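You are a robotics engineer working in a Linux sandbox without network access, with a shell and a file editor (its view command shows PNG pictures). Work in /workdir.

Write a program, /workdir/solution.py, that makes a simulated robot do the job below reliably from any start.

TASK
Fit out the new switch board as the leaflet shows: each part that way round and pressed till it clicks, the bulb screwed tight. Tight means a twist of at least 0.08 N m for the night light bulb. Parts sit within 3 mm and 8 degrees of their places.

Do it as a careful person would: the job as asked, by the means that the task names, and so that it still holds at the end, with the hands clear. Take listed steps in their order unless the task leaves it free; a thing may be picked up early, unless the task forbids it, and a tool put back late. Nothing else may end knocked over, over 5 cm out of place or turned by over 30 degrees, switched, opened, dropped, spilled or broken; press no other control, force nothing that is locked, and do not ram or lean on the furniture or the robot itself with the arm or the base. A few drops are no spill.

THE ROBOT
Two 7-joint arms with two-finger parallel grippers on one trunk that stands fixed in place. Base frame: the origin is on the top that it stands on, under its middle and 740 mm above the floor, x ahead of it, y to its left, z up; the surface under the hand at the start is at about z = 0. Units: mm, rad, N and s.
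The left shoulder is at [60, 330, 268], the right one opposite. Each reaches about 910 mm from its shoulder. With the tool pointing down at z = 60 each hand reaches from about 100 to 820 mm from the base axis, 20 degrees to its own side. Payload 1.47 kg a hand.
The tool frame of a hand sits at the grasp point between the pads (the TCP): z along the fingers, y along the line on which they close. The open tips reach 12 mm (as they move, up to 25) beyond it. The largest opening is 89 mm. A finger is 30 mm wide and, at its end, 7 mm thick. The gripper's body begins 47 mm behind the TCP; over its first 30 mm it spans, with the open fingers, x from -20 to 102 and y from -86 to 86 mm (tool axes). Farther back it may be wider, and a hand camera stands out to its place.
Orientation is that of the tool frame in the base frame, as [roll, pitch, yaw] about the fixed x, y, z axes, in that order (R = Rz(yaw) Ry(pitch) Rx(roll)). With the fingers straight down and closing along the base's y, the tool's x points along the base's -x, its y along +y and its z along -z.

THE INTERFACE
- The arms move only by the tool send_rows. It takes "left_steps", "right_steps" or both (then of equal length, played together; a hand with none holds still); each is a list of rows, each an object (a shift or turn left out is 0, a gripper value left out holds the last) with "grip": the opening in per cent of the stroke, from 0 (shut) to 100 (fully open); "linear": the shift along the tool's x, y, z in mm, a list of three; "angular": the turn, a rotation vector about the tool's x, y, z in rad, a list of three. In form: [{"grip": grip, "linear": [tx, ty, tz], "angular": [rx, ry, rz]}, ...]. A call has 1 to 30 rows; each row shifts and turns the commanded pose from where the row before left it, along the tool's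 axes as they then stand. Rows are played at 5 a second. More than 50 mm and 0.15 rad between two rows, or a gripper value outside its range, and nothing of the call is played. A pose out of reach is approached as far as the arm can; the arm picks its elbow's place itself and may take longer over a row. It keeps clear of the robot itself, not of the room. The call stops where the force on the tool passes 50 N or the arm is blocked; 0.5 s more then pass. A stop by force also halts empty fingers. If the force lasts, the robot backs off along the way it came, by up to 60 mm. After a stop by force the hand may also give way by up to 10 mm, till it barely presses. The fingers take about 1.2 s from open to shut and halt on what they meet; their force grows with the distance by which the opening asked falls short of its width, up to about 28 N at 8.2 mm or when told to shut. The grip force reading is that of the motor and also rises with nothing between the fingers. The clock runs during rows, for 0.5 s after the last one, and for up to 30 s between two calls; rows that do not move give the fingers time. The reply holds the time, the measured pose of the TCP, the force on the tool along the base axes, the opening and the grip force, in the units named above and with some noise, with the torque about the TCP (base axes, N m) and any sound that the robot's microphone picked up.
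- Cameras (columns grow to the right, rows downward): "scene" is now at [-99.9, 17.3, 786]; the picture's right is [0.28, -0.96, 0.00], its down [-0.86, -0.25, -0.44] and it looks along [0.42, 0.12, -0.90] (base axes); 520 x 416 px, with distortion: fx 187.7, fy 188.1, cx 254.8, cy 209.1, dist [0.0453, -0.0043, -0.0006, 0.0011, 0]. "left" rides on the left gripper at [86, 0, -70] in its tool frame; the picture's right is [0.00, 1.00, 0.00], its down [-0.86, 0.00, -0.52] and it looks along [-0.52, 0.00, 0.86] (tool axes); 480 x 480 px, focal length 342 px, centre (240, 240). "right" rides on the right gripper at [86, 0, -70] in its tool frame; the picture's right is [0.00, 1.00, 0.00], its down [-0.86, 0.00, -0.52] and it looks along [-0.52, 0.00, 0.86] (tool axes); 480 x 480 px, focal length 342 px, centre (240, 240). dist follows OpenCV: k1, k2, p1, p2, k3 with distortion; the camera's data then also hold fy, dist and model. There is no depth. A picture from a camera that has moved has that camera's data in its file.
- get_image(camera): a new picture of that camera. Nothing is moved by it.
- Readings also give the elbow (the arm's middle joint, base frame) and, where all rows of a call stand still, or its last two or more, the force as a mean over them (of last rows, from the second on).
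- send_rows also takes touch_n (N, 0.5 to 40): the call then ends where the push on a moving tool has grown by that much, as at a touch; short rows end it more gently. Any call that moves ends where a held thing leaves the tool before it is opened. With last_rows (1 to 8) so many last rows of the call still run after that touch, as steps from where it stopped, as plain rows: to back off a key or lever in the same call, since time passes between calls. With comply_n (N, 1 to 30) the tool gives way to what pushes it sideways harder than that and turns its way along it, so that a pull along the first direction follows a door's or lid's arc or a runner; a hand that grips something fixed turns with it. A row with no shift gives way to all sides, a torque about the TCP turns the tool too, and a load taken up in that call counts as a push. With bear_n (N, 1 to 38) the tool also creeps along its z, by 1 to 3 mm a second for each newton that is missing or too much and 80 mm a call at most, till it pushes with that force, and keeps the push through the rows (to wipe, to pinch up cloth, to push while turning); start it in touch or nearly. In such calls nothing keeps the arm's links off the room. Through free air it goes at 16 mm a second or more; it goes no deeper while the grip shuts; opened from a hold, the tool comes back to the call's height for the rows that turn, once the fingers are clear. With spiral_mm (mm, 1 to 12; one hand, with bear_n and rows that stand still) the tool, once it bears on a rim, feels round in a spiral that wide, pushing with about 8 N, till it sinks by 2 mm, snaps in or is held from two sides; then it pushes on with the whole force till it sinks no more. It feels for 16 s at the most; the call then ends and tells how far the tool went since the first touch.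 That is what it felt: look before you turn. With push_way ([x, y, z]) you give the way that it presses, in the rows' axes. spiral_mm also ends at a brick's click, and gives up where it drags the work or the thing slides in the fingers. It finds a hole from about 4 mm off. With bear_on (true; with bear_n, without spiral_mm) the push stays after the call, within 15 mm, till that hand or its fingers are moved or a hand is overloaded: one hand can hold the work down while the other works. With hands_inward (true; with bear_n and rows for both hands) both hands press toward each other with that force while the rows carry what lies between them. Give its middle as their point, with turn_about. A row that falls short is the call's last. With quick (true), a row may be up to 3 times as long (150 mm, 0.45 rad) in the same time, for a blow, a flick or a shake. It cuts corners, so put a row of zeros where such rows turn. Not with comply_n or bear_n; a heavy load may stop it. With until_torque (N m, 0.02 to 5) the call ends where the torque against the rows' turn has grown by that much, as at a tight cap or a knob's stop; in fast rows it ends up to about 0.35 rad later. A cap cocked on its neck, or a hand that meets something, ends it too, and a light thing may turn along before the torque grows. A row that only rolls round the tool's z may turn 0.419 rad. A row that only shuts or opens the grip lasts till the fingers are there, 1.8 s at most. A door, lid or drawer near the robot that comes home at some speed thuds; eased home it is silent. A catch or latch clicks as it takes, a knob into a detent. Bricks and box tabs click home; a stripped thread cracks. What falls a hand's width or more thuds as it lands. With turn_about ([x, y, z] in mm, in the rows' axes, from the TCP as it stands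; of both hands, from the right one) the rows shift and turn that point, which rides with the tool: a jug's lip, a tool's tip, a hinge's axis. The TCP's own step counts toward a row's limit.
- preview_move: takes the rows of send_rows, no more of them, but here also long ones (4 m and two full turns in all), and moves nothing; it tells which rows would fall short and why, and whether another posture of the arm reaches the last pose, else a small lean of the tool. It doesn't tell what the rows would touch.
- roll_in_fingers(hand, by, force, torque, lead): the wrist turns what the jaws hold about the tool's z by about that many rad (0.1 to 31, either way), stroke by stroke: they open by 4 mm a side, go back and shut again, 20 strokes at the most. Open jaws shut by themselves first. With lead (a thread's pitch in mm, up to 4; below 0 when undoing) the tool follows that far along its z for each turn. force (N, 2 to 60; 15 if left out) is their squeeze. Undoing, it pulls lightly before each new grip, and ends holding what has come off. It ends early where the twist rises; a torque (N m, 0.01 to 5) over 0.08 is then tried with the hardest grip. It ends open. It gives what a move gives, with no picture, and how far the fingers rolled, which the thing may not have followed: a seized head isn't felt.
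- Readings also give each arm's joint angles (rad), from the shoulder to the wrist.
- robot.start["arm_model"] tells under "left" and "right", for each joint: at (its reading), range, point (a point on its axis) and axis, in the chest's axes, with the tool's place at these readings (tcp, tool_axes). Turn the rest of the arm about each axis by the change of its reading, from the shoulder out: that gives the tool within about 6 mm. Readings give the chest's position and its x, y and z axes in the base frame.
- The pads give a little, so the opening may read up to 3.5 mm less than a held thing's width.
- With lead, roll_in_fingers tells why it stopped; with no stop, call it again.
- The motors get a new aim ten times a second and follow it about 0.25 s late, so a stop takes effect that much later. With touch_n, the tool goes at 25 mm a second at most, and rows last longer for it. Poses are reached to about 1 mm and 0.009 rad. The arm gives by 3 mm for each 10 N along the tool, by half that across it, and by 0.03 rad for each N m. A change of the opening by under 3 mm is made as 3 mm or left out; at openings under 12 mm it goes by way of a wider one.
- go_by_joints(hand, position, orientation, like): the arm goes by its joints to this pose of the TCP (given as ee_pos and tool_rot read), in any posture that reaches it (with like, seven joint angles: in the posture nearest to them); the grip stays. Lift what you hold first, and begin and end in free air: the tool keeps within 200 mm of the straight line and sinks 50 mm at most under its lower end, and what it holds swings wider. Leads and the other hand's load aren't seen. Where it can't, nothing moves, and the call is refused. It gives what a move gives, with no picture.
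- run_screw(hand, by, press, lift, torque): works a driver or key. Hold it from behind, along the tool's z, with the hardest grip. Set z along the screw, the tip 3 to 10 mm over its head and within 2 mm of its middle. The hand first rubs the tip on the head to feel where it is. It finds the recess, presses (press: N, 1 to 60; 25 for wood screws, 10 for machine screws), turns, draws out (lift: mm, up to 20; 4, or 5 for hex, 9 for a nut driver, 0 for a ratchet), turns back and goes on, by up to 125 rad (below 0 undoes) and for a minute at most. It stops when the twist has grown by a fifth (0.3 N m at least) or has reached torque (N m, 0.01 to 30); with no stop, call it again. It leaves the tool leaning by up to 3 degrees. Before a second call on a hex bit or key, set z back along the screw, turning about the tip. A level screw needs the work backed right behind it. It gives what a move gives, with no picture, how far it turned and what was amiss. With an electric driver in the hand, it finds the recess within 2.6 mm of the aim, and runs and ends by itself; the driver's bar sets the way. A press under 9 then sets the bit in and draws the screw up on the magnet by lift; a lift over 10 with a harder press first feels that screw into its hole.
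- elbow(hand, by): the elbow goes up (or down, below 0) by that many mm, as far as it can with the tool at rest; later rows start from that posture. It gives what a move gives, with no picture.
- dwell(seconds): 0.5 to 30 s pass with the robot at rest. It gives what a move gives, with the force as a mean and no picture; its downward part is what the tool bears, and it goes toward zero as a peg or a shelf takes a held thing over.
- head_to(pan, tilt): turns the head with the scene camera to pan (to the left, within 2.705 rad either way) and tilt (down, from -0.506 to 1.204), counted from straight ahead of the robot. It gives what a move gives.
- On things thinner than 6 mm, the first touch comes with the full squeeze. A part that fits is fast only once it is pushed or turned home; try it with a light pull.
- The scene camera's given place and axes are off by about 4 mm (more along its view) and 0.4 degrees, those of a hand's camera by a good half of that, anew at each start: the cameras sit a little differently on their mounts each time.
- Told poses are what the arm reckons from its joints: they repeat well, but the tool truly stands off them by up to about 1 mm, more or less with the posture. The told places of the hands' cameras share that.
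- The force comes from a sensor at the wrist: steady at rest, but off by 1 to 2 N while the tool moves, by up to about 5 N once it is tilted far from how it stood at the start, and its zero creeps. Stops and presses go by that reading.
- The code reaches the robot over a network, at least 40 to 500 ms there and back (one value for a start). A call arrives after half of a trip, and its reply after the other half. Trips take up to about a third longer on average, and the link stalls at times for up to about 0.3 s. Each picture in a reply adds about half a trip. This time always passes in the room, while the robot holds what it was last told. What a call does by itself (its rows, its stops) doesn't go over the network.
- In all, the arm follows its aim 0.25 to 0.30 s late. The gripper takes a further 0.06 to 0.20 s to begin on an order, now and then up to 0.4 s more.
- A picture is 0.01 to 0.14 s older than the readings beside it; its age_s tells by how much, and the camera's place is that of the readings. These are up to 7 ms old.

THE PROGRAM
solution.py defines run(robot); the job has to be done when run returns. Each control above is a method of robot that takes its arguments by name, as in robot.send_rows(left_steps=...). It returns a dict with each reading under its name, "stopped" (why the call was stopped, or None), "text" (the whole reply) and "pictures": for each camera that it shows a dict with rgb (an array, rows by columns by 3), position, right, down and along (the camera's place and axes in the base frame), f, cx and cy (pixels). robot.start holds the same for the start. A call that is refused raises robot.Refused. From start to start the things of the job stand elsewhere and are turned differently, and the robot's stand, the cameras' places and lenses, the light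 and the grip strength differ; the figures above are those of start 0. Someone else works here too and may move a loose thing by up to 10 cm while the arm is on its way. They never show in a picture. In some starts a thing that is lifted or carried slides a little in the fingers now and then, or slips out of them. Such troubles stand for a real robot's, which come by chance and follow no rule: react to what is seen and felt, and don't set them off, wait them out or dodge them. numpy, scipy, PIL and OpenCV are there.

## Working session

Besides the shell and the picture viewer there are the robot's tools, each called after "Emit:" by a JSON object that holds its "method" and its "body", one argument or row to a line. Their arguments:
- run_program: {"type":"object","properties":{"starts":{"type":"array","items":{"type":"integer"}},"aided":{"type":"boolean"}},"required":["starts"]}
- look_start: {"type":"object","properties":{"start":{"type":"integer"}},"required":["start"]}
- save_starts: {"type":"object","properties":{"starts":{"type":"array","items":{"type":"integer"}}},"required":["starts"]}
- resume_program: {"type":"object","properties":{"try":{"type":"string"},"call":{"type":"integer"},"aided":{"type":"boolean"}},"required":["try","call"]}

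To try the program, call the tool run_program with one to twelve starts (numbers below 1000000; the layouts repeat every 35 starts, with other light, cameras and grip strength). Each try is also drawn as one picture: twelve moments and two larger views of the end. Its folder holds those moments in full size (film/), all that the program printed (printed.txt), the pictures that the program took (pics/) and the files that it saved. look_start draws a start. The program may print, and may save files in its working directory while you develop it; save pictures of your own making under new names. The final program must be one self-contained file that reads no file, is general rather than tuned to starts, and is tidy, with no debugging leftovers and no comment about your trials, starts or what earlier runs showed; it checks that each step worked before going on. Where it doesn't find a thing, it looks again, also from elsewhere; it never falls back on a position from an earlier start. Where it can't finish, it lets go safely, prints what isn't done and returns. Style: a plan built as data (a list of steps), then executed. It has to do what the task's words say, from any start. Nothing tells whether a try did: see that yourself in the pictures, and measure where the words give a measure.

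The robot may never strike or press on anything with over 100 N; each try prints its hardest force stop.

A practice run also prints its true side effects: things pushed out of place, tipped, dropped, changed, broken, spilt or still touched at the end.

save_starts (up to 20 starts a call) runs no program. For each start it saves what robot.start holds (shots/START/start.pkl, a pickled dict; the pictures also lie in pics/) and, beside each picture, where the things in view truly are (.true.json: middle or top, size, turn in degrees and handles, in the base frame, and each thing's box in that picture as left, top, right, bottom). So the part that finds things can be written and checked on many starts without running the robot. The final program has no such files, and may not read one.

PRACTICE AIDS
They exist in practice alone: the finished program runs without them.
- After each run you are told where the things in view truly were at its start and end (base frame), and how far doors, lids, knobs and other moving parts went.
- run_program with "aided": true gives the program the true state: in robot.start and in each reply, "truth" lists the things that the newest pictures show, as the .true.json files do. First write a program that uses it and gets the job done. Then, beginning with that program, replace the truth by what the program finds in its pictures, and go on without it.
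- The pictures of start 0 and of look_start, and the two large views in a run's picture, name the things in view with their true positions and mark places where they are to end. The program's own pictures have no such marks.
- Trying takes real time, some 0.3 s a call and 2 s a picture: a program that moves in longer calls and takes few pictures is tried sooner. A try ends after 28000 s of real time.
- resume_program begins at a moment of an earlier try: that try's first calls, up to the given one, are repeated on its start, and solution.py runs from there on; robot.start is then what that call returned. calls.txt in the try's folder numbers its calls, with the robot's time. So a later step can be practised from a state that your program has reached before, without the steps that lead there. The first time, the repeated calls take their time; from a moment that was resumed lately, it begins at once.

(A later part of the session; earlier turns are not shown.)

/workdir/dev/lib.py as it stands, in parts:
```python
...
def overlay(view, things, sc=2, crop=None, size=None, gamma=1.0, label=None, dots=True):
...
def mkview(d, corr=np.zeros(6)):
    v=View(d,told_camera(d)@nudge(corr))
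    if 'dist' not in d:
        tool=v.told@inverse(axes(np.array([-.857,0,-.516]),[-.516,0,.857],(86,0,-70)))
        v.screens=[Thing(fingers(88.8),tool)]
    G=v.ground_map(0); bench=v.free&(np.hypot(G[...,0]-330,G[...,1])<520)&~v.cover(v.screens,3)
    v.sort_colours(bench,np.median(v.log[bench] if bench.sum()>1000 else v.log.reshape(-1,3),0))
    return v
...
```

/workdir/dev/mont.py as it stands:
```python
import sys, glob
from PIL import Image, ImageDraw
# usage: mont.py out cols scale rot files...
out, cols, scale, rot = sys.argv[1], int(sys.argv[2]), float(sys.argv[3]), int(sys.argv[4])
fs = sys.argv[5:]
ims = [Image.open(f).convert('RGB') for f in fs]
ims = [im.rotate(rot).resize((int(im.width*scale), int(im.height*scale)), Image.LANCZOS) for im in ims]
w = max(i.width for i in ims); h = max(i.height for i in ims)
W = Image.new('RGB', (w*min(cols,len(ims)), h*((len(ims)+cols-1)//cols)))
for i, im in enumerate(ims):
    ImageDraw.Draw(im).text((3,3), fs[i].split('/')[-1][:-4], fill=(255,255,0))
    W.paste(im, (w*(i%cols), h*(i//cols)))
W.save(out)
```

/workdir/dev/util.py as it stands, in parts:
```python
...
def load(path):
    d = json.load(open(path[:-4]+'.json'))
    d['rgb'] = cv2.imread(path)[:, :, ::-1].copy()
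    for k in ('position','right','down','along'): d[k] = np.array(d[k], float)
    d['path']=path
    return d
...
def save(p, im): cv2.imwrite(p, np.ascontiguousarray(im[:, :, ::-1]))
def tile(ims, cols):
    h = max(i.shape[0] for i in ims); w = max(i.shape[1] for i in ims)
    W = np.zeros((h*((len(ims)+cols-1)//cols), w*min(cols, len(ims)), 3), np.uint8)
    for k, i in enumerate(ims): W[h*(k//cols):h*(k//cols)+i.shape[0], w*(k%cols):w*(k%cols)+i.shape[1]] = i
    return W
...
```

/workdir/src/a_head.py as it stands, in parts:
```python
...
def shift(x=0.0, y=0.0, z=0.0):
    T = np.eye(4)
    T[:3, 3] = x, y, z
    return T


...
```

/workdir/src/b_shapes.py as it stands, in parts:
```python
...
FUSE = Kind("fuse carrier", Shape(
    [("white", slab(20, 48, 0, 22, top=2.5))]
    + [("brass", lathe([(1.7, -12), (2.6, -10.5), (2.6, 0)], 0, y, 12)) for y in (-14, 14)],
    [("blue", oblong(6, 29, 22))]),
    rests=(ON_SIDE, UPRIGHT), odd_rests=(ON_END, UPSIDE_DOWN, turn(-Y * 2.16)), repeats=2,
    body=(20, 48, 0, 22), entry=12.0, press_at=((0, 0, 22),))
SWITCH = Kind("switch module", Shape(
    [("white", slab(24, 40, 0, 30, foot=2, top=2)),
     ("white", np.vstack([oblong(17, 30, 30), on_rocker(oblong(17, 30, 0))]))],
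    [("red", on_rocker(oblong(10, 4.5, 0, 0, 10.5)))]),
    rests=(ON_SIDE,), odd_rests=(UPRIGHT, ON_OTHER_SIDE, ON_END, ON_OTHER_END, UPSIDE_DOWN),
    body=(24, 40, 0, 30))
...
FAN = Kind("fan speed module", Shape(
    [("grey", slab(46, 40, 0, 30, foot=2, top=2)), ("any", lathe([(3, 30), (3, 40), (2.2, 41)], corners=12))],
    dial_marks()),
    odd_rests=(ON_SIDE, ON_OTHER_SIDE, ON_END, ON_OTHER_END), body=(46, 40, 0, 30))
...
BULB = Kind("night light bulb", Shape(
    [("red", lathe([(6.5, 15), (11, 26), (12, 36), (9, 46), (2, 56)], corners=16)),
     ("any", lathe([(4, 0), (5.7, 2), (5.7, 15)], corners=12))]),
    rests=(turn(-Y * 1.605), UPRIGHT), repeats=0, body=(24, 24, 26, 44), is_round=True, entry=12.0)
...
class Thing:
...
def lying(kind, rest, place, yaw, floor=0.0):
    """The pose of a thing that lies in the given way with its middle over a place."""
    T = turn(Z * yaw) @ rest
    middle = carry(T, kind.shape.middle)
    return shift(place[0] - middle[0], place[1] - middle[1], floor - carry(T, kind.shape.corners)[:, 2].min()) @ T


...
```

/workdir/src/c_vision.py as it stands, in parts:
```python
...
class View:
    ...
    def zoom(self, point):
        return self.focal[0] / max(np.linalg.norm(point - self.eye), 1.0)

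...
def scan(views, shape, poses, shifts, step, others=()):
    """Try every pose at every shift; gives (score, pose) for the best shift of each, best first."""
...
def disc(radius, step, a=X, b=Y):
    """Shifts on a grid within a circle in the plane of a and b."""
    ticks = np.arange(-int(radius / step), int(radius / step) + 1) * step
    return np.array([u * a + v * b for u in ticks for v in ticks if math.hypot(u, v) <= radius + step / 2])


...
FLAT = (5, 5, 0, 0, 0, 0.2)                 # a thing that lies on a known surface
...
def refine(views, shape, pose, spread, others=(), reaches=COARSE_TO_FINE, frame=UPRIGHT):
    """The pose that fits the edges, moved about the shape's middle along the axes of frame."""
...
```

```bash
cd /workdir && cat > dev/short.sh <<'E'
#!/bin/bash
sed -E "s/np.float64\(([-0-9]*\.[0-9]{0,2})[0-9e-]*\)/\1/g; s/'stopped': None, //; s/array//g; s/'time_s': //; s/, 'stopped in row[^}]*//; s/the force on the tool changed[^\"]*/touch/; s/ +/ /g" "$@"
E
chmod +x dev/short.sh; dev/short.sh runs/007_start0/printed.txt | sed -E 's/ T \[[^]]*\]//; s/tcp \[[^]]*\]//' | cut -c1-260
```

```text
===== circuit breaker
 seen [402.99 500.29 17. ] Rating(score=464.61, edges=0.75, colours=0.99, shown=1.0)
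 plan [4.41 0.67 0.82] open 70.0 70.0 lean 38.0 cam z -0.61 [-0.61 0.48 0.24 1.83 -0.18 1.5 -0.04] [ 0.33 0.03 0.33 2.55 -1.28 0.98 2.45] 1.1
 like err [ 0.01 0. -0.01 -0. 0.01 -0. 0. ]
 seen [402.97 500.28 17. ] Rating(score=-410.23, edges=0.07, colours=-0.60, shown=1.0)
 down  F [-1.9 0.7 0.3] w 70.1 0.2 {20.6} 
 err [-0.06 0.33 -0.18] [ 3.71 -3.5 1.46] [-0.58 0.6 0.21 1.85 -0.2 1.37 -0.02]
 shut  F [-1.8 0.8 0.2] w 0.0 21.4 {22.5} 
 lift  F [-1.9 0.5 0.2] w 0.0 20.2 {23.5} 
 in hand [-0.58 0.18 -0.63] [ 0.04 1.22 -0.08] Rating(score=-186.10, edges=0.22, colours=-0.70, shown=0.64)
 like err [-0.12 0. 0.12 -0. -0. 0. -0. ]
 hover  F [ 0.8 -0.8 -1.1] w 0.0 20.6 {30.0} ('part', ([-0.01, -0.32, 17.56]), ([0.08, 0.18, 0.27]))
 hover  F [ 0.9 -1.2 -1.3] w 0.0 20.9 {30.8} ('part', ([ 0.21, -0.51, 18.64]), ([-0.17, -0.33, -0.21]))
 in hand [ 0.2 0.6 -0.56] [-0.14 1.16 0.16] Rating(score=-232.45, edges=0.13, colours=-0.76, shown=0.58)
 board [-0.23 -0.02 0. ] [0. 0. 0.04]
 hover  F [ 1.1 -1.1 -1.3] w 0.0 20.0 {31.8} ('part', ([-0.68, 0.67, 13.64]), ([0.12, 0.2 , 0.28]))
 touch  F [ 1.5 -1.3 -0.8] w 0.0 20.4 {34.9} ('part', ([ 0.5 , -0.79, -2.78]), ([ 0.12, 0.14, -0.12]))
 bear5  F [0.9 1.1 6.7] w 0.0 20.9 {36.8} ('part', ([ -0.93, 0.2 , -13.65]), ([ 0.23, 0.25, -0.09]))
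 bear10  F [ 0.2 2.2 11.5] w 0.0 21.3 {38.7} ('part', ([ -1.23, 0.39, -13.7 ]), ([ 0.3 , 0.48, -0.07]))
 bear15  F [-0.6 2.5 14.2] w 0.0 21.4 {40.5} ('part', ([ -1.23, 0.39, -13.7 ]), ([ 0.3 , 0.48, -0.07]))
 bear20  F [-2.8 3.3 19.8] w 0.0 20.5 {42.3} ('part', ([ -1.27, 0.36, -13.78]), ([0.3 , 0.54, 0.05]))
 bear26  F [-4.8 4.3 25.4] w 0.0 21.0 {44.1} ('part', ([ -1.28, 0.43, -13.76]), ([0.3 , 0.65, 0.05]))
 bear33  F [-7.8 5.3 33.5] w 0.0 21.3 {46.0} ('part', ([ -1.37, 0.42, -13.73]), ([0.3 , 0.77, 0.1 ]))
 open  F [4.8 2. 1.5] w 70.4 0.2 {48.5} ('part', ([ -4.31, 0.08, -12.22]), ([0.37, 1.23, 0.24]))
 up  F [ 0.7 -1. -1.6] w 69.8 0.1 {49.8} 
 TRUE [-225.78 -282.06 17. ] 22.0 90 [0.0, 34.0]
===== fuse carrier
 seen [601.64 410.52 10. ] Rating(score=318.62, edges=0.76, colours=0.81, shown=1.0)
 plan [5.02 0.64 0.64] open 62.0 62.0 lean 38.0 cam z -0.61 [ 0.34 0.3 -0.56 2.26 1.54 0.48 1.21] [ 1.05 0.52 -0. 2.2 2.08 -1.07 -0.46] 1.1
 like err [-0.03 -0.01 0.03 -0. -0.01 -0.01 0. ]
 seen [601.39 410.76 10. ] Rating(score=150.54, edges=0.49, colours=0.58, shown=1.0)
 down  F [ 0.4 -0.4 -0.9] w 61.7 0.1 {62.2} 
 err [ 0.01 -0.35 0.39] [-1.96 -0.5 -1.78] [ 0.26 0.47 -0.47 2.21 1.77 0.52 0.99]
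 shut  F [ 0.1 -0.2 -0.9] w 48.0 28.0 {64.2} 
 lift  F [ 0.3 0. -0.8] w 48.0 27.6 {65.4} 
 in hand [ 1.87 0.2 -0.78] [ 0.1 -9.03 0.08] Rating(score=93.74, edges=0.56, colours=0.13, shown=1.0)
TROUBLE go_by_joints was refused: it found no way there; nothing moved
===== switch module
 seen [431.73 589.5 12. ] Rating(score=245.99, edges=0.68, colours=0.73, shown=1.0)
 plan [8.57 0.58 0.89] open 54.0 54.0 lean 38.0 cam z -0.61 [-0.63 0.57 -0.26 1.71 0.52 1.46 0.44] [ 1.04 0.35 -0.08 2.58 1.91 -0.95 -0.27] 1.2
 like err [ 0. 0. -0. -0. 0. 0. 0.]
 seen [432.18 589.72 12. ] Rating(score=152.13, edges=0.56, colours=0.45, shown=1.0)
 down  F [-1.4 1.1 0.3] w 53.6 0.0 {78.5} 
 err [ 0.18 -0.75 0.23] [ 2.05 -1.5 0.6 ] [-0.64 0.69 -0.24 1.7 0.54 1.37 0.37]
 shut  F [-1.2 1. 0.6] w 40.0 27.5 {80.5} 
 lift  F [-1. 0.7 -0.8] w 40.0 27.2 {81.7} 
 in hand [-0.75 -0.05 5.76] [0.14 4.15 0.12] Rating(score=56.54, edges=0.58, colours=-0.30, shown=0.95)
TROUBLE go_by_joints was refused: it found no way there; nothing moved
===== switch module
 seen [774.39 398.24 12. ] Rating(score=277.42, edges=0.75, colours=0.84, shown=1.0)
 plan [6.65 1.07 0.93] open 54.0 54.0 lean 38.0 cam z -0.61 [-0.1 0.65 0.06 1.83 0.5 0.01 2.58] [ 0.73 0.39 0.37 2.56 1.94 -1.12 -0.19] 0.6
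 like err [ 0.03 0. -0.03 -0.01 0.06 0.01 -0.04]
 seen [774.3 398.1 12. ] Rating(score=87.78, edges=0.45, colours=0.38, shown=1.0)
 down  F [ 0.9 -0.3 -0.7] w 53.6 0.1 {100.4} 
 err [ 0.27 0.39 -0.34] [2.55 1.5 2.56] [-0.16 0.79 0.15 1.79 0.58 -0.1 2.46]
 shut  F [ 0.7 -0.2 -0.7] w 40.0 28.2 {101.8} 
 lift  F [ 0.4 -0.5 -1. ] w 40.0 27.7 {103.1} 
 in hand [-1.19 0.64 5.64] [ 0.02 4.11 -0.25] Rating(score=128.64, edges=0.63, colours=0.16, shown=1.0)
TROUBLE go_by_joints was refused: it found no way there; nothing moved
===== socket module
 seen [314.06 395.97 15. ] Rating(score=332.44, edges=0.69, colours=0.79, shown=1.0)
 plan [5.3 1.26 0.47] open 60.0 60.0 lean 45.0 cam z 0.71 [ 1.25 0.19 -1.12 2.43 -0.28 1.3 2.66] [ 1.53 0.51 -1.06 2.1 0.14 1.54 2.65] 3.1
 like err [-0.03 -0.01 0.03 0. -0.01 0. 0.01]
 seen [313.48 396.6 15. ] Rating(score=26.97, edges=0.39, colours=0.96, shown=0.10)
 down  F [-1.2 -0.2 0. ] w 60.1 0.1 {125.5} 
 err [0.02 0.26 1.07] [ 4.61 -3.38 4.02] [ 1.06 0.43 -0.94 2.43 -0.09 1.11 2.57]
 shut  F [-1.3 -0.3 -0.2] w 46.8 27.2 {127.4} 
 lift  F [-1.2 -0.7 -0.2] w 46.8 27.0 {128.5} 
 in hand [ 0.2 -0.3 -0.32] [-0.46 0.17 -1.34] Rating(score=183.32, edges=0.58, colours=0.47, shown=1.0)
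 like err [-0.02 -0.01 0.02 -0. -0.01 0. 0.01]
 hover  F [-1.2 -0.3 -0.3] w 45.9 25.8 {132.7} ('part', ([ 1.39, 0.36, 17.94]), ([-0.23, -0.33, 0.1 ]))
 hover  F [-1.1 -0.3 0.1] w 45.9 26.2 {133.5} ('part', ([ 0.1 , -0.61, 17.9 ]), ([0. , 0.08, 0.11]))
 in hand [-0.27 0.55 -1.01] [-0.46 0. -0.22] Rating(score=129.69, edges=0.60, colours=0.20, shown=1.0)
 board [ 0.14 -0.06 0. ] [0. 0. 0.13]
 hover  F [-1.4 -0.1 -0.1] w 45.9 25.9 {134.6} ('part', ([-0.47, 0.2 , 13.97]), ([ 0.17, 0.28, -0.21]))
 touch  F [-1.5 0.3 -0.1] w 45.9 26.3 {'stopped': "stopped in row 5 (left hand): touch", 136.2} ('part', ([0.1 , 1.25, 9.34]), ([ 0.05, -0.12, -0.16]))
 bear5  F [-2.6 1.9 3.6] w 45.9 25.4 {138.2} ('part', ([0.08, 1.25, 8.92]), ([ 0.34, -0.2 , -0.13]))
 bear10  F [-2.9 2.3 7.1] w 45.9 25.7 {140.0} ('part', ([-0.04, 1.43, 6.74]), ([ 0.4 , -0.04, -0.13]))
 bear15  F [-4.4 1.8 13. ] w 45.9 25.8 {141.8} ('part', ([0.21, 1.39, 5.2 ]), ([ 0.63, 0.08, -0.07]))
 bear20  F [-5.8 1.8 19.1] w 45.9 25.7 {143.7} ('part', ([0.28, 1.49, 4.77]), ([ 0.86, 0.08, -0.07]))
 bear26  F [-7.4 0.7 27.2] w 45.9 25.9 {145.5, 'heard': 'snap'} ('part', ([-0.03, 0.67, -0.15]), ([ 0.8 , -0. , -0.04]))
 bear33  F [-8.6 1.1 32.6] w 45.9 25.9 {147.3} ('part', ([-0.11, 0.27, -0.66]), ([ 0.74, 0.2 , -0. ]))
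 open  F [-1.1 -0.4 -0.2] w 60.1 0.2 {149.5} ('part', ([-0.11, 0.27, -0.66]), ([ 0.74, 0.2 , -0. ]))
 up  F [-0.9 -0.5 -0.2] w 60.1 0.0 {150.8} 
 TRUE [ 12.52 -40.94 25. ] 45.0 0 [10.0, 40.0]
===== fan speed module
 seen [204.36 66.84 20.5 ] Rating(score=132.51, edges=0.71, colours=-0.18, shown=1.0)
 plan [1.71 0.79 1.48] open 54.0 54.0 lean 0.0 cam z 0.0 [ 1.53 -0.41 -0.5 2.8 -0.29 0.72 0.59] [ 1.34 -0.66 -0.78 2.83 -0.58 0.91 -1.3 ] 3.0
 like err [-0.05 0.01 0.05 -0. 0.03 -0. -0.03]
 seen [204.38 66.47 20.5 ] Rating(score=78.72, edges=0.53, colours=0.03, shown=1.0)
 down  F [-0.1 -0.1 0.2] w 53.9 0.0 {164.7} 
 err [ 0.66 -0.33 -0.31] [1.59 0. 1.25] [ 1.51 -0.16 -0.48 2.85 -0.18 0.45 0.5 ]
 shut  F [-0.1 0.4 0.2] w 40.0 26.8 {166.7} 
 lift  F [-0.2 0.3 -0.6] w 40.0 26.5 {167.7} 
 in hand [-0.4 -0.12 -0.79] [0.1 0.72 0.27] Rating(score=23.42, edges=0.68, colours=-0.57, shown=0.99)
 like err [-0.03 0.01 0.03 0. 0.02 -0.01 -0.02]
 hover  F [-0.4 0.3 -0.6] w 40.0 27.4 {173.5} ('part', ([ 0.47, -0.72, 17.6 ]), ([ 0. , -0.11, -0.03]))
 hover  F [-0.4 0. -0.8] w 40.0 27.3 {174.5} ('part', ([ 0.26, 0.76, 18.6 ]), ([ 0. , -0.11, -0.03]))
 in hand [ 0.2 -0.48 -1.02] [-0.07 -0.34 0.15] Rating(score=-80.73, edges=0.47, colours=-0.58, shown=0.99)
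 board [-0.19 0.47 0. ] [0. 0. 0.12]
 hover  F [ 0.3 0.1 -0.4] w 40.0 27.3 {175.5} ('part', ([-0.43, -1.18, 13.78]), ([-0.25, 0.23, -0.06]))
 touch  F [ 0. 0.1 -0.7] w 40.0 27.0 {'stopped': "stopped in row 4 (left hand): touch", 176.8} ('part', ([-0.29, 0. , 11.08]), ([-0.18, 0.23, -0.06]))
 bear5  F [-1.1 1. 3.3] w 40.0 26.9 {178.7} ('part', ([-0.22, 0.22, 8.78]), ([-0.36, 0.23, -0.05]))
 bear10  F [-3.6 2. 9.2] w 40.0 27.6 {180.6} ('part', ([-0.36, 0.08, 6.58]), ([-0.36, 0.23, -0.05]))
 bear15  F [-5.3 1.9 14. ] w 40.0 27.5 {182.4} ('part', ([-0.39, 0.01, 5.18]), ([-0.36, 0.17, -0.11]))
 bear20  F [-6.6 5.3 19.2] w 40.0 26.9 {184.2, 'heard': 'snap'} ('part', ([-0.44, 0.01, 1.58]), ([-0.36, 0.06, -0.05]))
 bear26  F [-9.1 7. 26.2] w 40.0 27.1 {186.1} ('part', ([-0.78, 0.07, 0.98]), ([-0.48, -0.06, 0. ]))
 bear33  F [-11.1 7.9 31.7] w 40.0 27.0 {187.9} ('part', ([-0.88, -0.07, 0.49]), ([-0.76, 0.17, -0.05]))
 open  F [-0.3 0.1 0.1] w 53.9 0.0 {189.7} ('part', ([-0.74, -0.21, 0.29]), ([-0.76, 0.17, 0.06]))
 up  F [-0.4 0.1 -0.7] w 53.9 0.1 {190.9} 
 TRUE [ 77.57 -40.94 31. ] -135.0 0 [10.0, 51.0]
===== face frame
 seen [ 57.91 -122.58 7.5 ] Rating(score=353.41, edges=0.49, colours=0.31, shown=0.96)
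 plan [3.03 0.29 1.16] open 70.0 70.0 lean 15.0 cam z -0.26 [ 1.4 0.29 0.28 2.09 -0.33 0.98 -0.61] [ 1.33 -0.64 -0.83 2.8 -0.9 0.98 -1.17] 0.2
 like err [ 0.02 -0. -0.03 0. 0.01 -0.01 -0. ]
 seen [ 56.58 -121.91 7.5 ] Rating(score=444.24, edges=0.66, colours=0.31, shown=0.86)
 down  F [ 0.3 -0.3 -0.3] w 70.1 0.0 {204.6} 
 err [-0.12 0.09 0.24] [2.97 1.8 5.18] [ 1.44 0.41 0.24 2.12 -0.39 0.84 -0.54]
 shut  F [0.2 0.3 0. ] w 56.1 27.2 {206.6} 
 lift  F [ 0.4 -0.3 -0.8] w 56.1 27.7 {207.6} 
 in hand [-1.47 -1.19 -0.45] [ 0. -0.09 -0.12] Rating(score=349.06, edges=0.67, colours=0.19, shown=0.92)
 like err [-0.05 0.03 0.04 0. 0.03 -0.03 -0.02]
 hover  F [ 0.2 -0.1 -0.9] w 56.1 27.4 {213.0} ('part', ([ 0.68, -0.46, 28.2 ]), ([ 0.11, -0. , -0.28]))
 hover  F [-0.1 0. -1.3] w 56.1 27.3 {213.9} ('part', ([-0.54, -0.09, 28.12]), ([-0.27, 0.17, -0.35]))
 in hand [-1.59 -1.4 -1.37] [-0.02 0.05 -0.33] Rating(score=405.67, edges=0.74, colours=0.13, shown=0.92)
 board [-0.53 0.7 0. ] [0. 0. 0.2]
 hover  F [ 0. -0.2 -0.7] w 56.1 27.2 {214.9} ('part', ([ 0.41, 0.01, 23.7 ]), ([-0.02, -0.18, 0.31]))
 touch  F [ 0. 0. -0.7] w 56.1 27.3 {'stopped': "stopped in row 8 (left hand): touch", 217.0} ('part', ([ 0.76, -0.35, 16.2 ]), ([-0.02, -0.18, 0.31]))
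 bear5  F [ 0.3 -0.1 -0.5] w 56.1 27.1 {219.0} ('part', ([ 0.76, -0.49, 4. ]), ([-0.02, -0.18, 0.31]))
 bear10  F [-2.6 3.4 9.5] w 56.1 26.8 {220.8} ('part', ([ 0.49, -0.18, 1.63]), ([-0.02, 0.05, 0.08]))
 bear15  F [-5.7 5.7 16.2] w 56.1 26.7 {222.6} ('part', ([ 0.5 , -0.17, 1.55]), ([-0.13, 0.16, 0.11]))
 bear20  F [-6.8 5.5 19.7] w 56.1 27.3 {224.5} ('part', ([ 0.53, -0.16, 1.44]), ([-0.13, 0.1 , 0.05]))
 bear26  F [-11.4 7.2 27.7] w 56.1 27.4 {226.3, 'heard': 'snap'} ('part', ([ 0.57, -0.45, 0.55]), ([-0.24, 0.16, 0.14]))
 bear33  F [-10.1 8.1 32.3] w 56.1 27.5 {228.1} ('part', ([ 0.38, -0.77, -0.58]), ([-0.79, 0.51, 0.23]))
 open  F [ 0.4 -0.2 0.2] w 70.4 0.1 {229.9} ('part', ([ 0.41, -0.91, -0.69]), ([-0.79, 0.45, 0.23]))
 up  F [ 0.5 -0.4 -0.4] w 70.4 0.0 {231.3} 
 TRUE [ -0.21 -40.94 30. ] -135.0 0 [22.0, 37.0]
===== fan speed knob
 seen [272.94 20.83 8.5 ] Rating(score=164.61, edges=0.79, colours=0.98, shown=1.0)
 plan [1.73 0.12 1.32] open 39 39 lean 0.0 cam z 0.0 [ 1.52 -0.08 -0.56 2.57 -0.07 0.64 -1.46] [ 1.2 -0.65 -0.6 2.81 -0.44 0.94 -0.34] 1.7
 like err [-0.06 0. 0.06 -0. 0.01 0. -0.01]
 seen [272.82 20.83 8.5 ] Rating(score=151.05, edges=0.75, colours=0.97, shown=1.0)
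 down  F [ 0. -0.2 0.2] w 38.8 0.2 {242.4} 
 err [-0.28 -0.25 -0.31] [-0.59 0. -0.76] [ 1.45 0.12 -0.46 2.59 0.12 0.44 -1.6 ]
 shut  F [-0.1 0. 0.2] w 25.1 27.8 {243.8} 
 lift  F [-0.1 0. 0. ] w 25.1 28.2 {245.7} 
 in hand [ 0.97 -0.08 -0.35] [ 0.55 -0.39 0.01] Rating(score=142.70, edges=0.80, colours=0.88, shown=0.96)
 like err [-0.04 0.01 0.04 0. 0.03 -0.01 -0.02]
 hover  F [-0.2 0. 0.2] w 25.1 28.3 {251.4} ('part', ([-0.17, -0.5 , 17.2 ]), ([ 0.03, 0.06, -0.16]))
 hover  F [-0.1 0.2 -0.2] w 25.1 28.0 {252.2} ('part', ([ 0.51, 0.36, 18.5 ]), ([ 0.06, 0.11, -0.16]))
 in hand [ 0.39 -0.35 -0.32] [ 0.65 -0.42 0.01] Rating(score=151.34, edges=0.82, colours=0.89, shown=1.0)
 board [-0.04 0.34 0. ] [0. 0. 0.03]
 hover  F [-0.4 -0.1 -0.2] w 25.1 27.7 {253.2} ('part', ([ 0.08, -0.01, 13.98]), ([-0.02, -0.56, 0.34]))
 touch  F [ 0.3 -0.4 0.3] w 25.1 28.1 {'stopped': "stopped in row 6 (left hand): touch", 254.9} ('part', ([-0.07, 0.13, 8.58]), ([-0.17, 0.12, 0.33]))
 bear5  F [-1.4 -1.3 4.6] w 25.1 27.9 {256.9} ('part', ([0.43, 0.9 , 7.38]), ([-0.05, -0.02, 0.34]))
 bear10  F [-3.2 -1.1 10.3] w 25.1 28.2 {258.7} ('part', ([0.4 , 1.13, 0.38]), ([-0.15, 0.04, 0.34]))
 bear15  F [-4.9 -2.5 13. ] w 25.1 27.4 {260.6} ('part', ([0.43, 1.18, 0.28]), ([-0.05, -0.02, 0.34]))
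 bear20  F [-8. -0.1 21.7] w 25.1 27.5 {262.4, 'heard': 'snap'} ('part', ([ 0.81, 1.09, -1.22]), ([-0.07, -0.07, 0.34]))
 bear26  F [-8.8 -0.2 23.2] w 25.1 28.1 {264.2} ('part', ([ 1.02, 1.45, -5.02]), ([-0.07, -0.07, 0.51]))
 bear33  F [-12.7 3. 32. ] w 25.1 27.9 {266.0} ('part', ([ 1.15, 1.48, -5.92]), ([ 0.13, -0.18, 0.57]))
 open  F [ 0.1 0.2 -0.2] w 39.1 0.0 {267.8} ('part', ([ 1.24, 1.3 , -5.92]), ([ 0.18, -0.21, 0.62]))
 up  F [-0.3 -0.1 0. ] w 39.1 0.0 {269.1} 
 TRUE [ 77.57 -40.94 49. ] -136.0 0 [41.0, 58.0]
===== night light bulb
 seen [574.35 459.97 12.27] Rating(score=155.97, edges=0.72, colours=0.98, shown=1.0)
 plan [3.42 0.37 0.61] open 38 38 lean 32.0 cam z -0.53 [-0.02 0.86 -0.22 1.18 -0.04 1.63 -0.39] [-0.1 0.56 0.44 1.84 0.33 1.67 -2.61] 1.4
 like err [-0.01 -0. 0.01 0. -0.01 -0. 0. ]
 seen [574.24 459.91 12.27] Rating(score=101.56, edges=0.61, colours=0.97, shown=1.0)
 down  F [-1.3 0.3 0.4] w 38.4 0.0 {281.3} 
 err [-0.35 -0.1 0.08] [-0.18 0.8 2.27] [-0.03 0.94 -0.2 1.22 -0.04 1.52 -0.38]
 shut  F [-1.2 0.5 0.4] w 23.6 28.3 {282.7} 
 lift  F [-1.6 0.3 0. ] w 23.6 27.7 {283.7} 
 in hand [ 0.2 -0.2 -0.14] [ 0.12 0.2 -0.01] Rating(score=70.59, edges=0.64, colours=0.83, shown=0.95)
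 like err [-0.03 0.01 0.03 -0. -0.01 -0. 0.01]
 hover  F [-2.6 1.1 0.1] w 23.6 27.6 {290.9} ('part', ([-0.33, 0.8 , 19.38]), ([ 0.15, -0.34, 0.1 ]))
 hover  F [-2.6 0.9 0.2] w 23.6 28.0 {291.7} ('part', ([ 0.28, -0.66, 20.79]), ([-0.39, 0.18, 0.13]))
 in hand [0.35 0.73 0.57] [0.01 0.46 0. ] Rating(score=62.27, edges=0.61, colours=0.78, shown=1.0)
 board [ 0.2 -0.1 0. ] [0. 0. 0.1]
 hover  F [-2.7 0.5 0.2] w 23.6 28.1 {292.8} ('part', ([ 0.08, 0.25, 15.46]), ([ 0.1 , 0.12, -0.41]))
 touch  F [-0.4 0.9 0.6] w 23.6 27.9 {'stopped': "stopped in row 5 (left hand): touch", 294.4} ('part', ([ 1.88, -0.16, 11.64]), ([ 0.07, 0.06, -0.36]))
 bear4  F [0.7 1.7 2.9] w 23.6 27.9 {296.3} ('part', ([ 1.88, -0.23, 11.64]), ([ 0.01, 0.06, -0.26]))
 open  F [-2.8 0.9 0.4] w 38.4 0.0 {298.1} ('part', ([ 1.86, -0.21, 11.64]), ([ 0.07, 0.06, -0.47]))
 up  F [-2.9 0.7 0.2] w 38.4 0.0 {299.3} 
 TRUE [78.28 38.96 63. ] 5.0 0 [35.0, 91.0]
```

View /workdir/runs/007_start0/film.png

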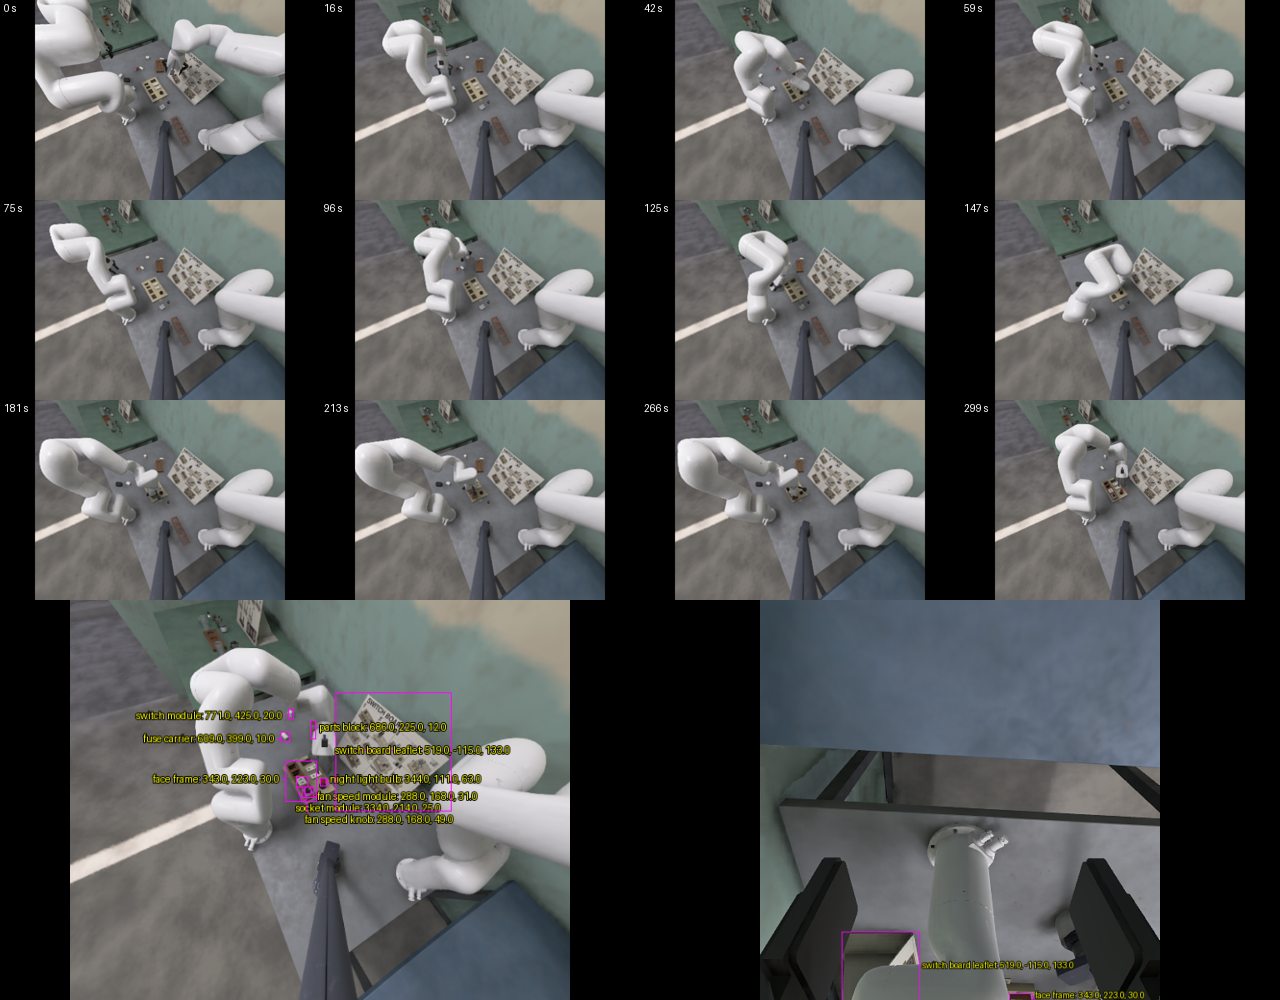

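```bash
cd /workdir && sed -n 28,75p runs/007_start0/calls.txt | cut -c1-220; ls runs/007_start0/pics/*.png | xargs -n1 basename | tr '\n' ' '; python dev/mont.py v/a.png 6 0.65 180 $(ls runs/007_start0/pics/*_left.png | sed -n '2,3p;10,22p;27,30p;35,38p;43,46p;51,53p')
```

```text
28 46.0 s send_rows
29 46.0 s get_image
30 48.5 s send_rows
31 49.8 s send_rows
32 49.8 s get_image
33 51.2 s send_rows
34 53.5 s go_by_joints
35 53.6 s get_image
36 57.5 s go_by_joints
37 59.0 s send_rows
38 59.0 s get_image
39 62.2 s send_rows
40 64.2 s send_rows
41 65.4 s send_rows
42 65.5 s get_image
43 67.7 s send_rows
44 70.2 s go_by_joints
45 70.2 s get_image
46 73.8 s go_by_joints
47 75.2 s send_rows
48 75.3 s get_image
49 78.5 s send_rows
50 80.5 s send_rows
51 81.7 s send_rows
52 81.8 s get_image
53 84.7 s go_by_joints
54 86.5 s send_rows
55 88.7 s go_by_joints
56 91.1 s go_by_joints
57 91.2 s get_image
58 95.8 s go_by_joints
59 97.2 s send_rows
60 97.3 s get_image
61 100.4 s send_rows
62 101.8 s send_rows
63 103.1 s send_rows
64 103.2 s get_image
65 106.1 s send_rows
66 108.7 s go_by_joints
67 110.4 s go_by_joints
68 110.5 s get_image
69 116.6 s go_by_joints
70 119.2 s go_by_joints
71 120.8 s go_by_joints
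72 122.2 s send_rows
73 122.3 s get_image
74 125.5 s send_rows
75 127.4 s send_rows
000_left.png 000_right.png 000_scene.png 009_left.png 013_left.png 018_left.png 020_left.png 024_left.png 027_left.png 036_left.png 040_left.png 043_left.png 048_left.png 053_left.png 058_left.png 062_left.png 067_left.png 074_left.png 078_left.png 083_left.png 089_left.png 095_left.png 100_left.png 102_left.png 106_left.png 109_left.png 117_left.png 121_left.png 124_left.png 128_left.png 132_left.png 135_left.png 138_left.png 141_left.png 149_left.png 153_left.png 157_left.png 161_left.png 165_left.png 168_left.png 172_left.png 175_left.png 183_left.png 186_left.png 189_left.png 193_left.png 197_left.png 199_left.png 203_left.png 206_left.png 214_left.png 217_left.png 220_left.png 223_left.png 228_left.png 231_left.png 234_left.png 237_left.png 240_left.png 243_left.png 
```

View /workdir/v/a.png

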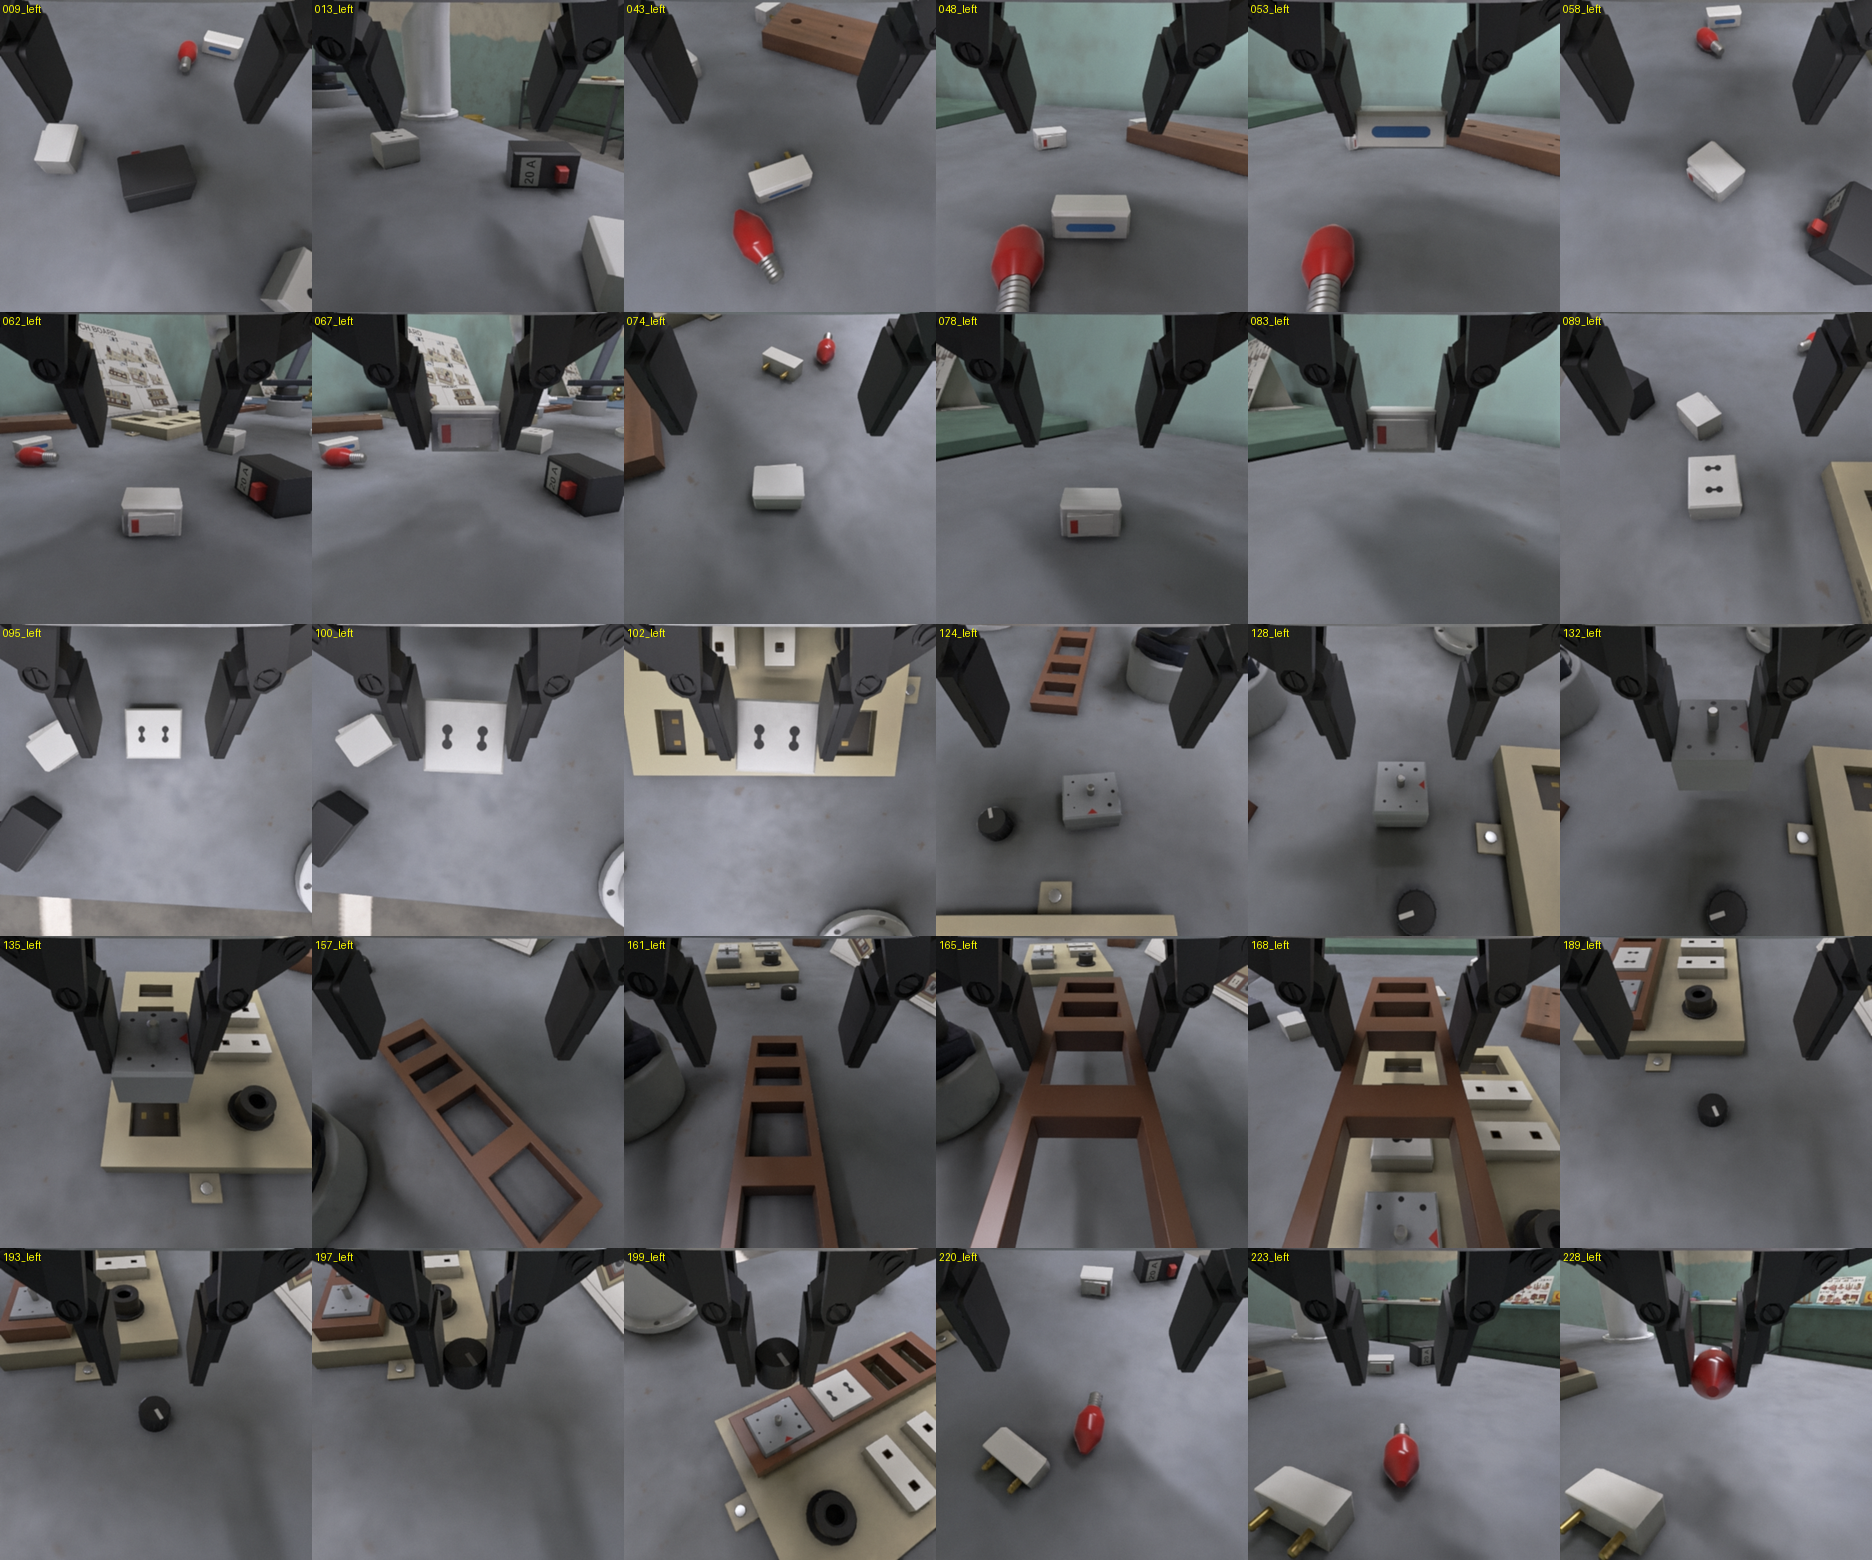

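```bash
cd /workdir/dev && cat > t8.py <<'E'
from lib import *
C=np.array([-1.15,2.3,-2.3,-.0037,-.0031,-.0046])
L=lambda n,r='007':mkview(load(f'../runs/{r}_start0/pics/{n:03d}_left.png'),C)
ims=[]
for kind,c,ns in ((FUSE,(601.6,410.5),(43,48,53)),(SWITCH,(774.4,398.2),(74,78,83)),(FAN,(204.4,66.8),(124,128,132)),(BULB,(574.3,460),(220,223,228))):
    vs=[L(n) for n in ns]
    f=scan(vs[:2],kind.shape,[lying(kind,kind.rests[0],c,a) for a in np.arange(0,6.28,.175)],disc(4,2),2)
    p=refine(vs[:2],kind.shape,f[0][1],FLAT)
    for v,q in zip(vs,(p,p,shift(z=60)@p)):
        th=Thing(kind,q); sc=7/v.zoom(th.middle)
        ims.append(overlay(v,[th],sc,th.middle,440,.8))
    ims.append(overlay(v,[th],sc,th.middle,440,.8,dots=False))
save('../v/a.png',tile(ims,4))
E
python t8.py
```

```text
(no output)
```

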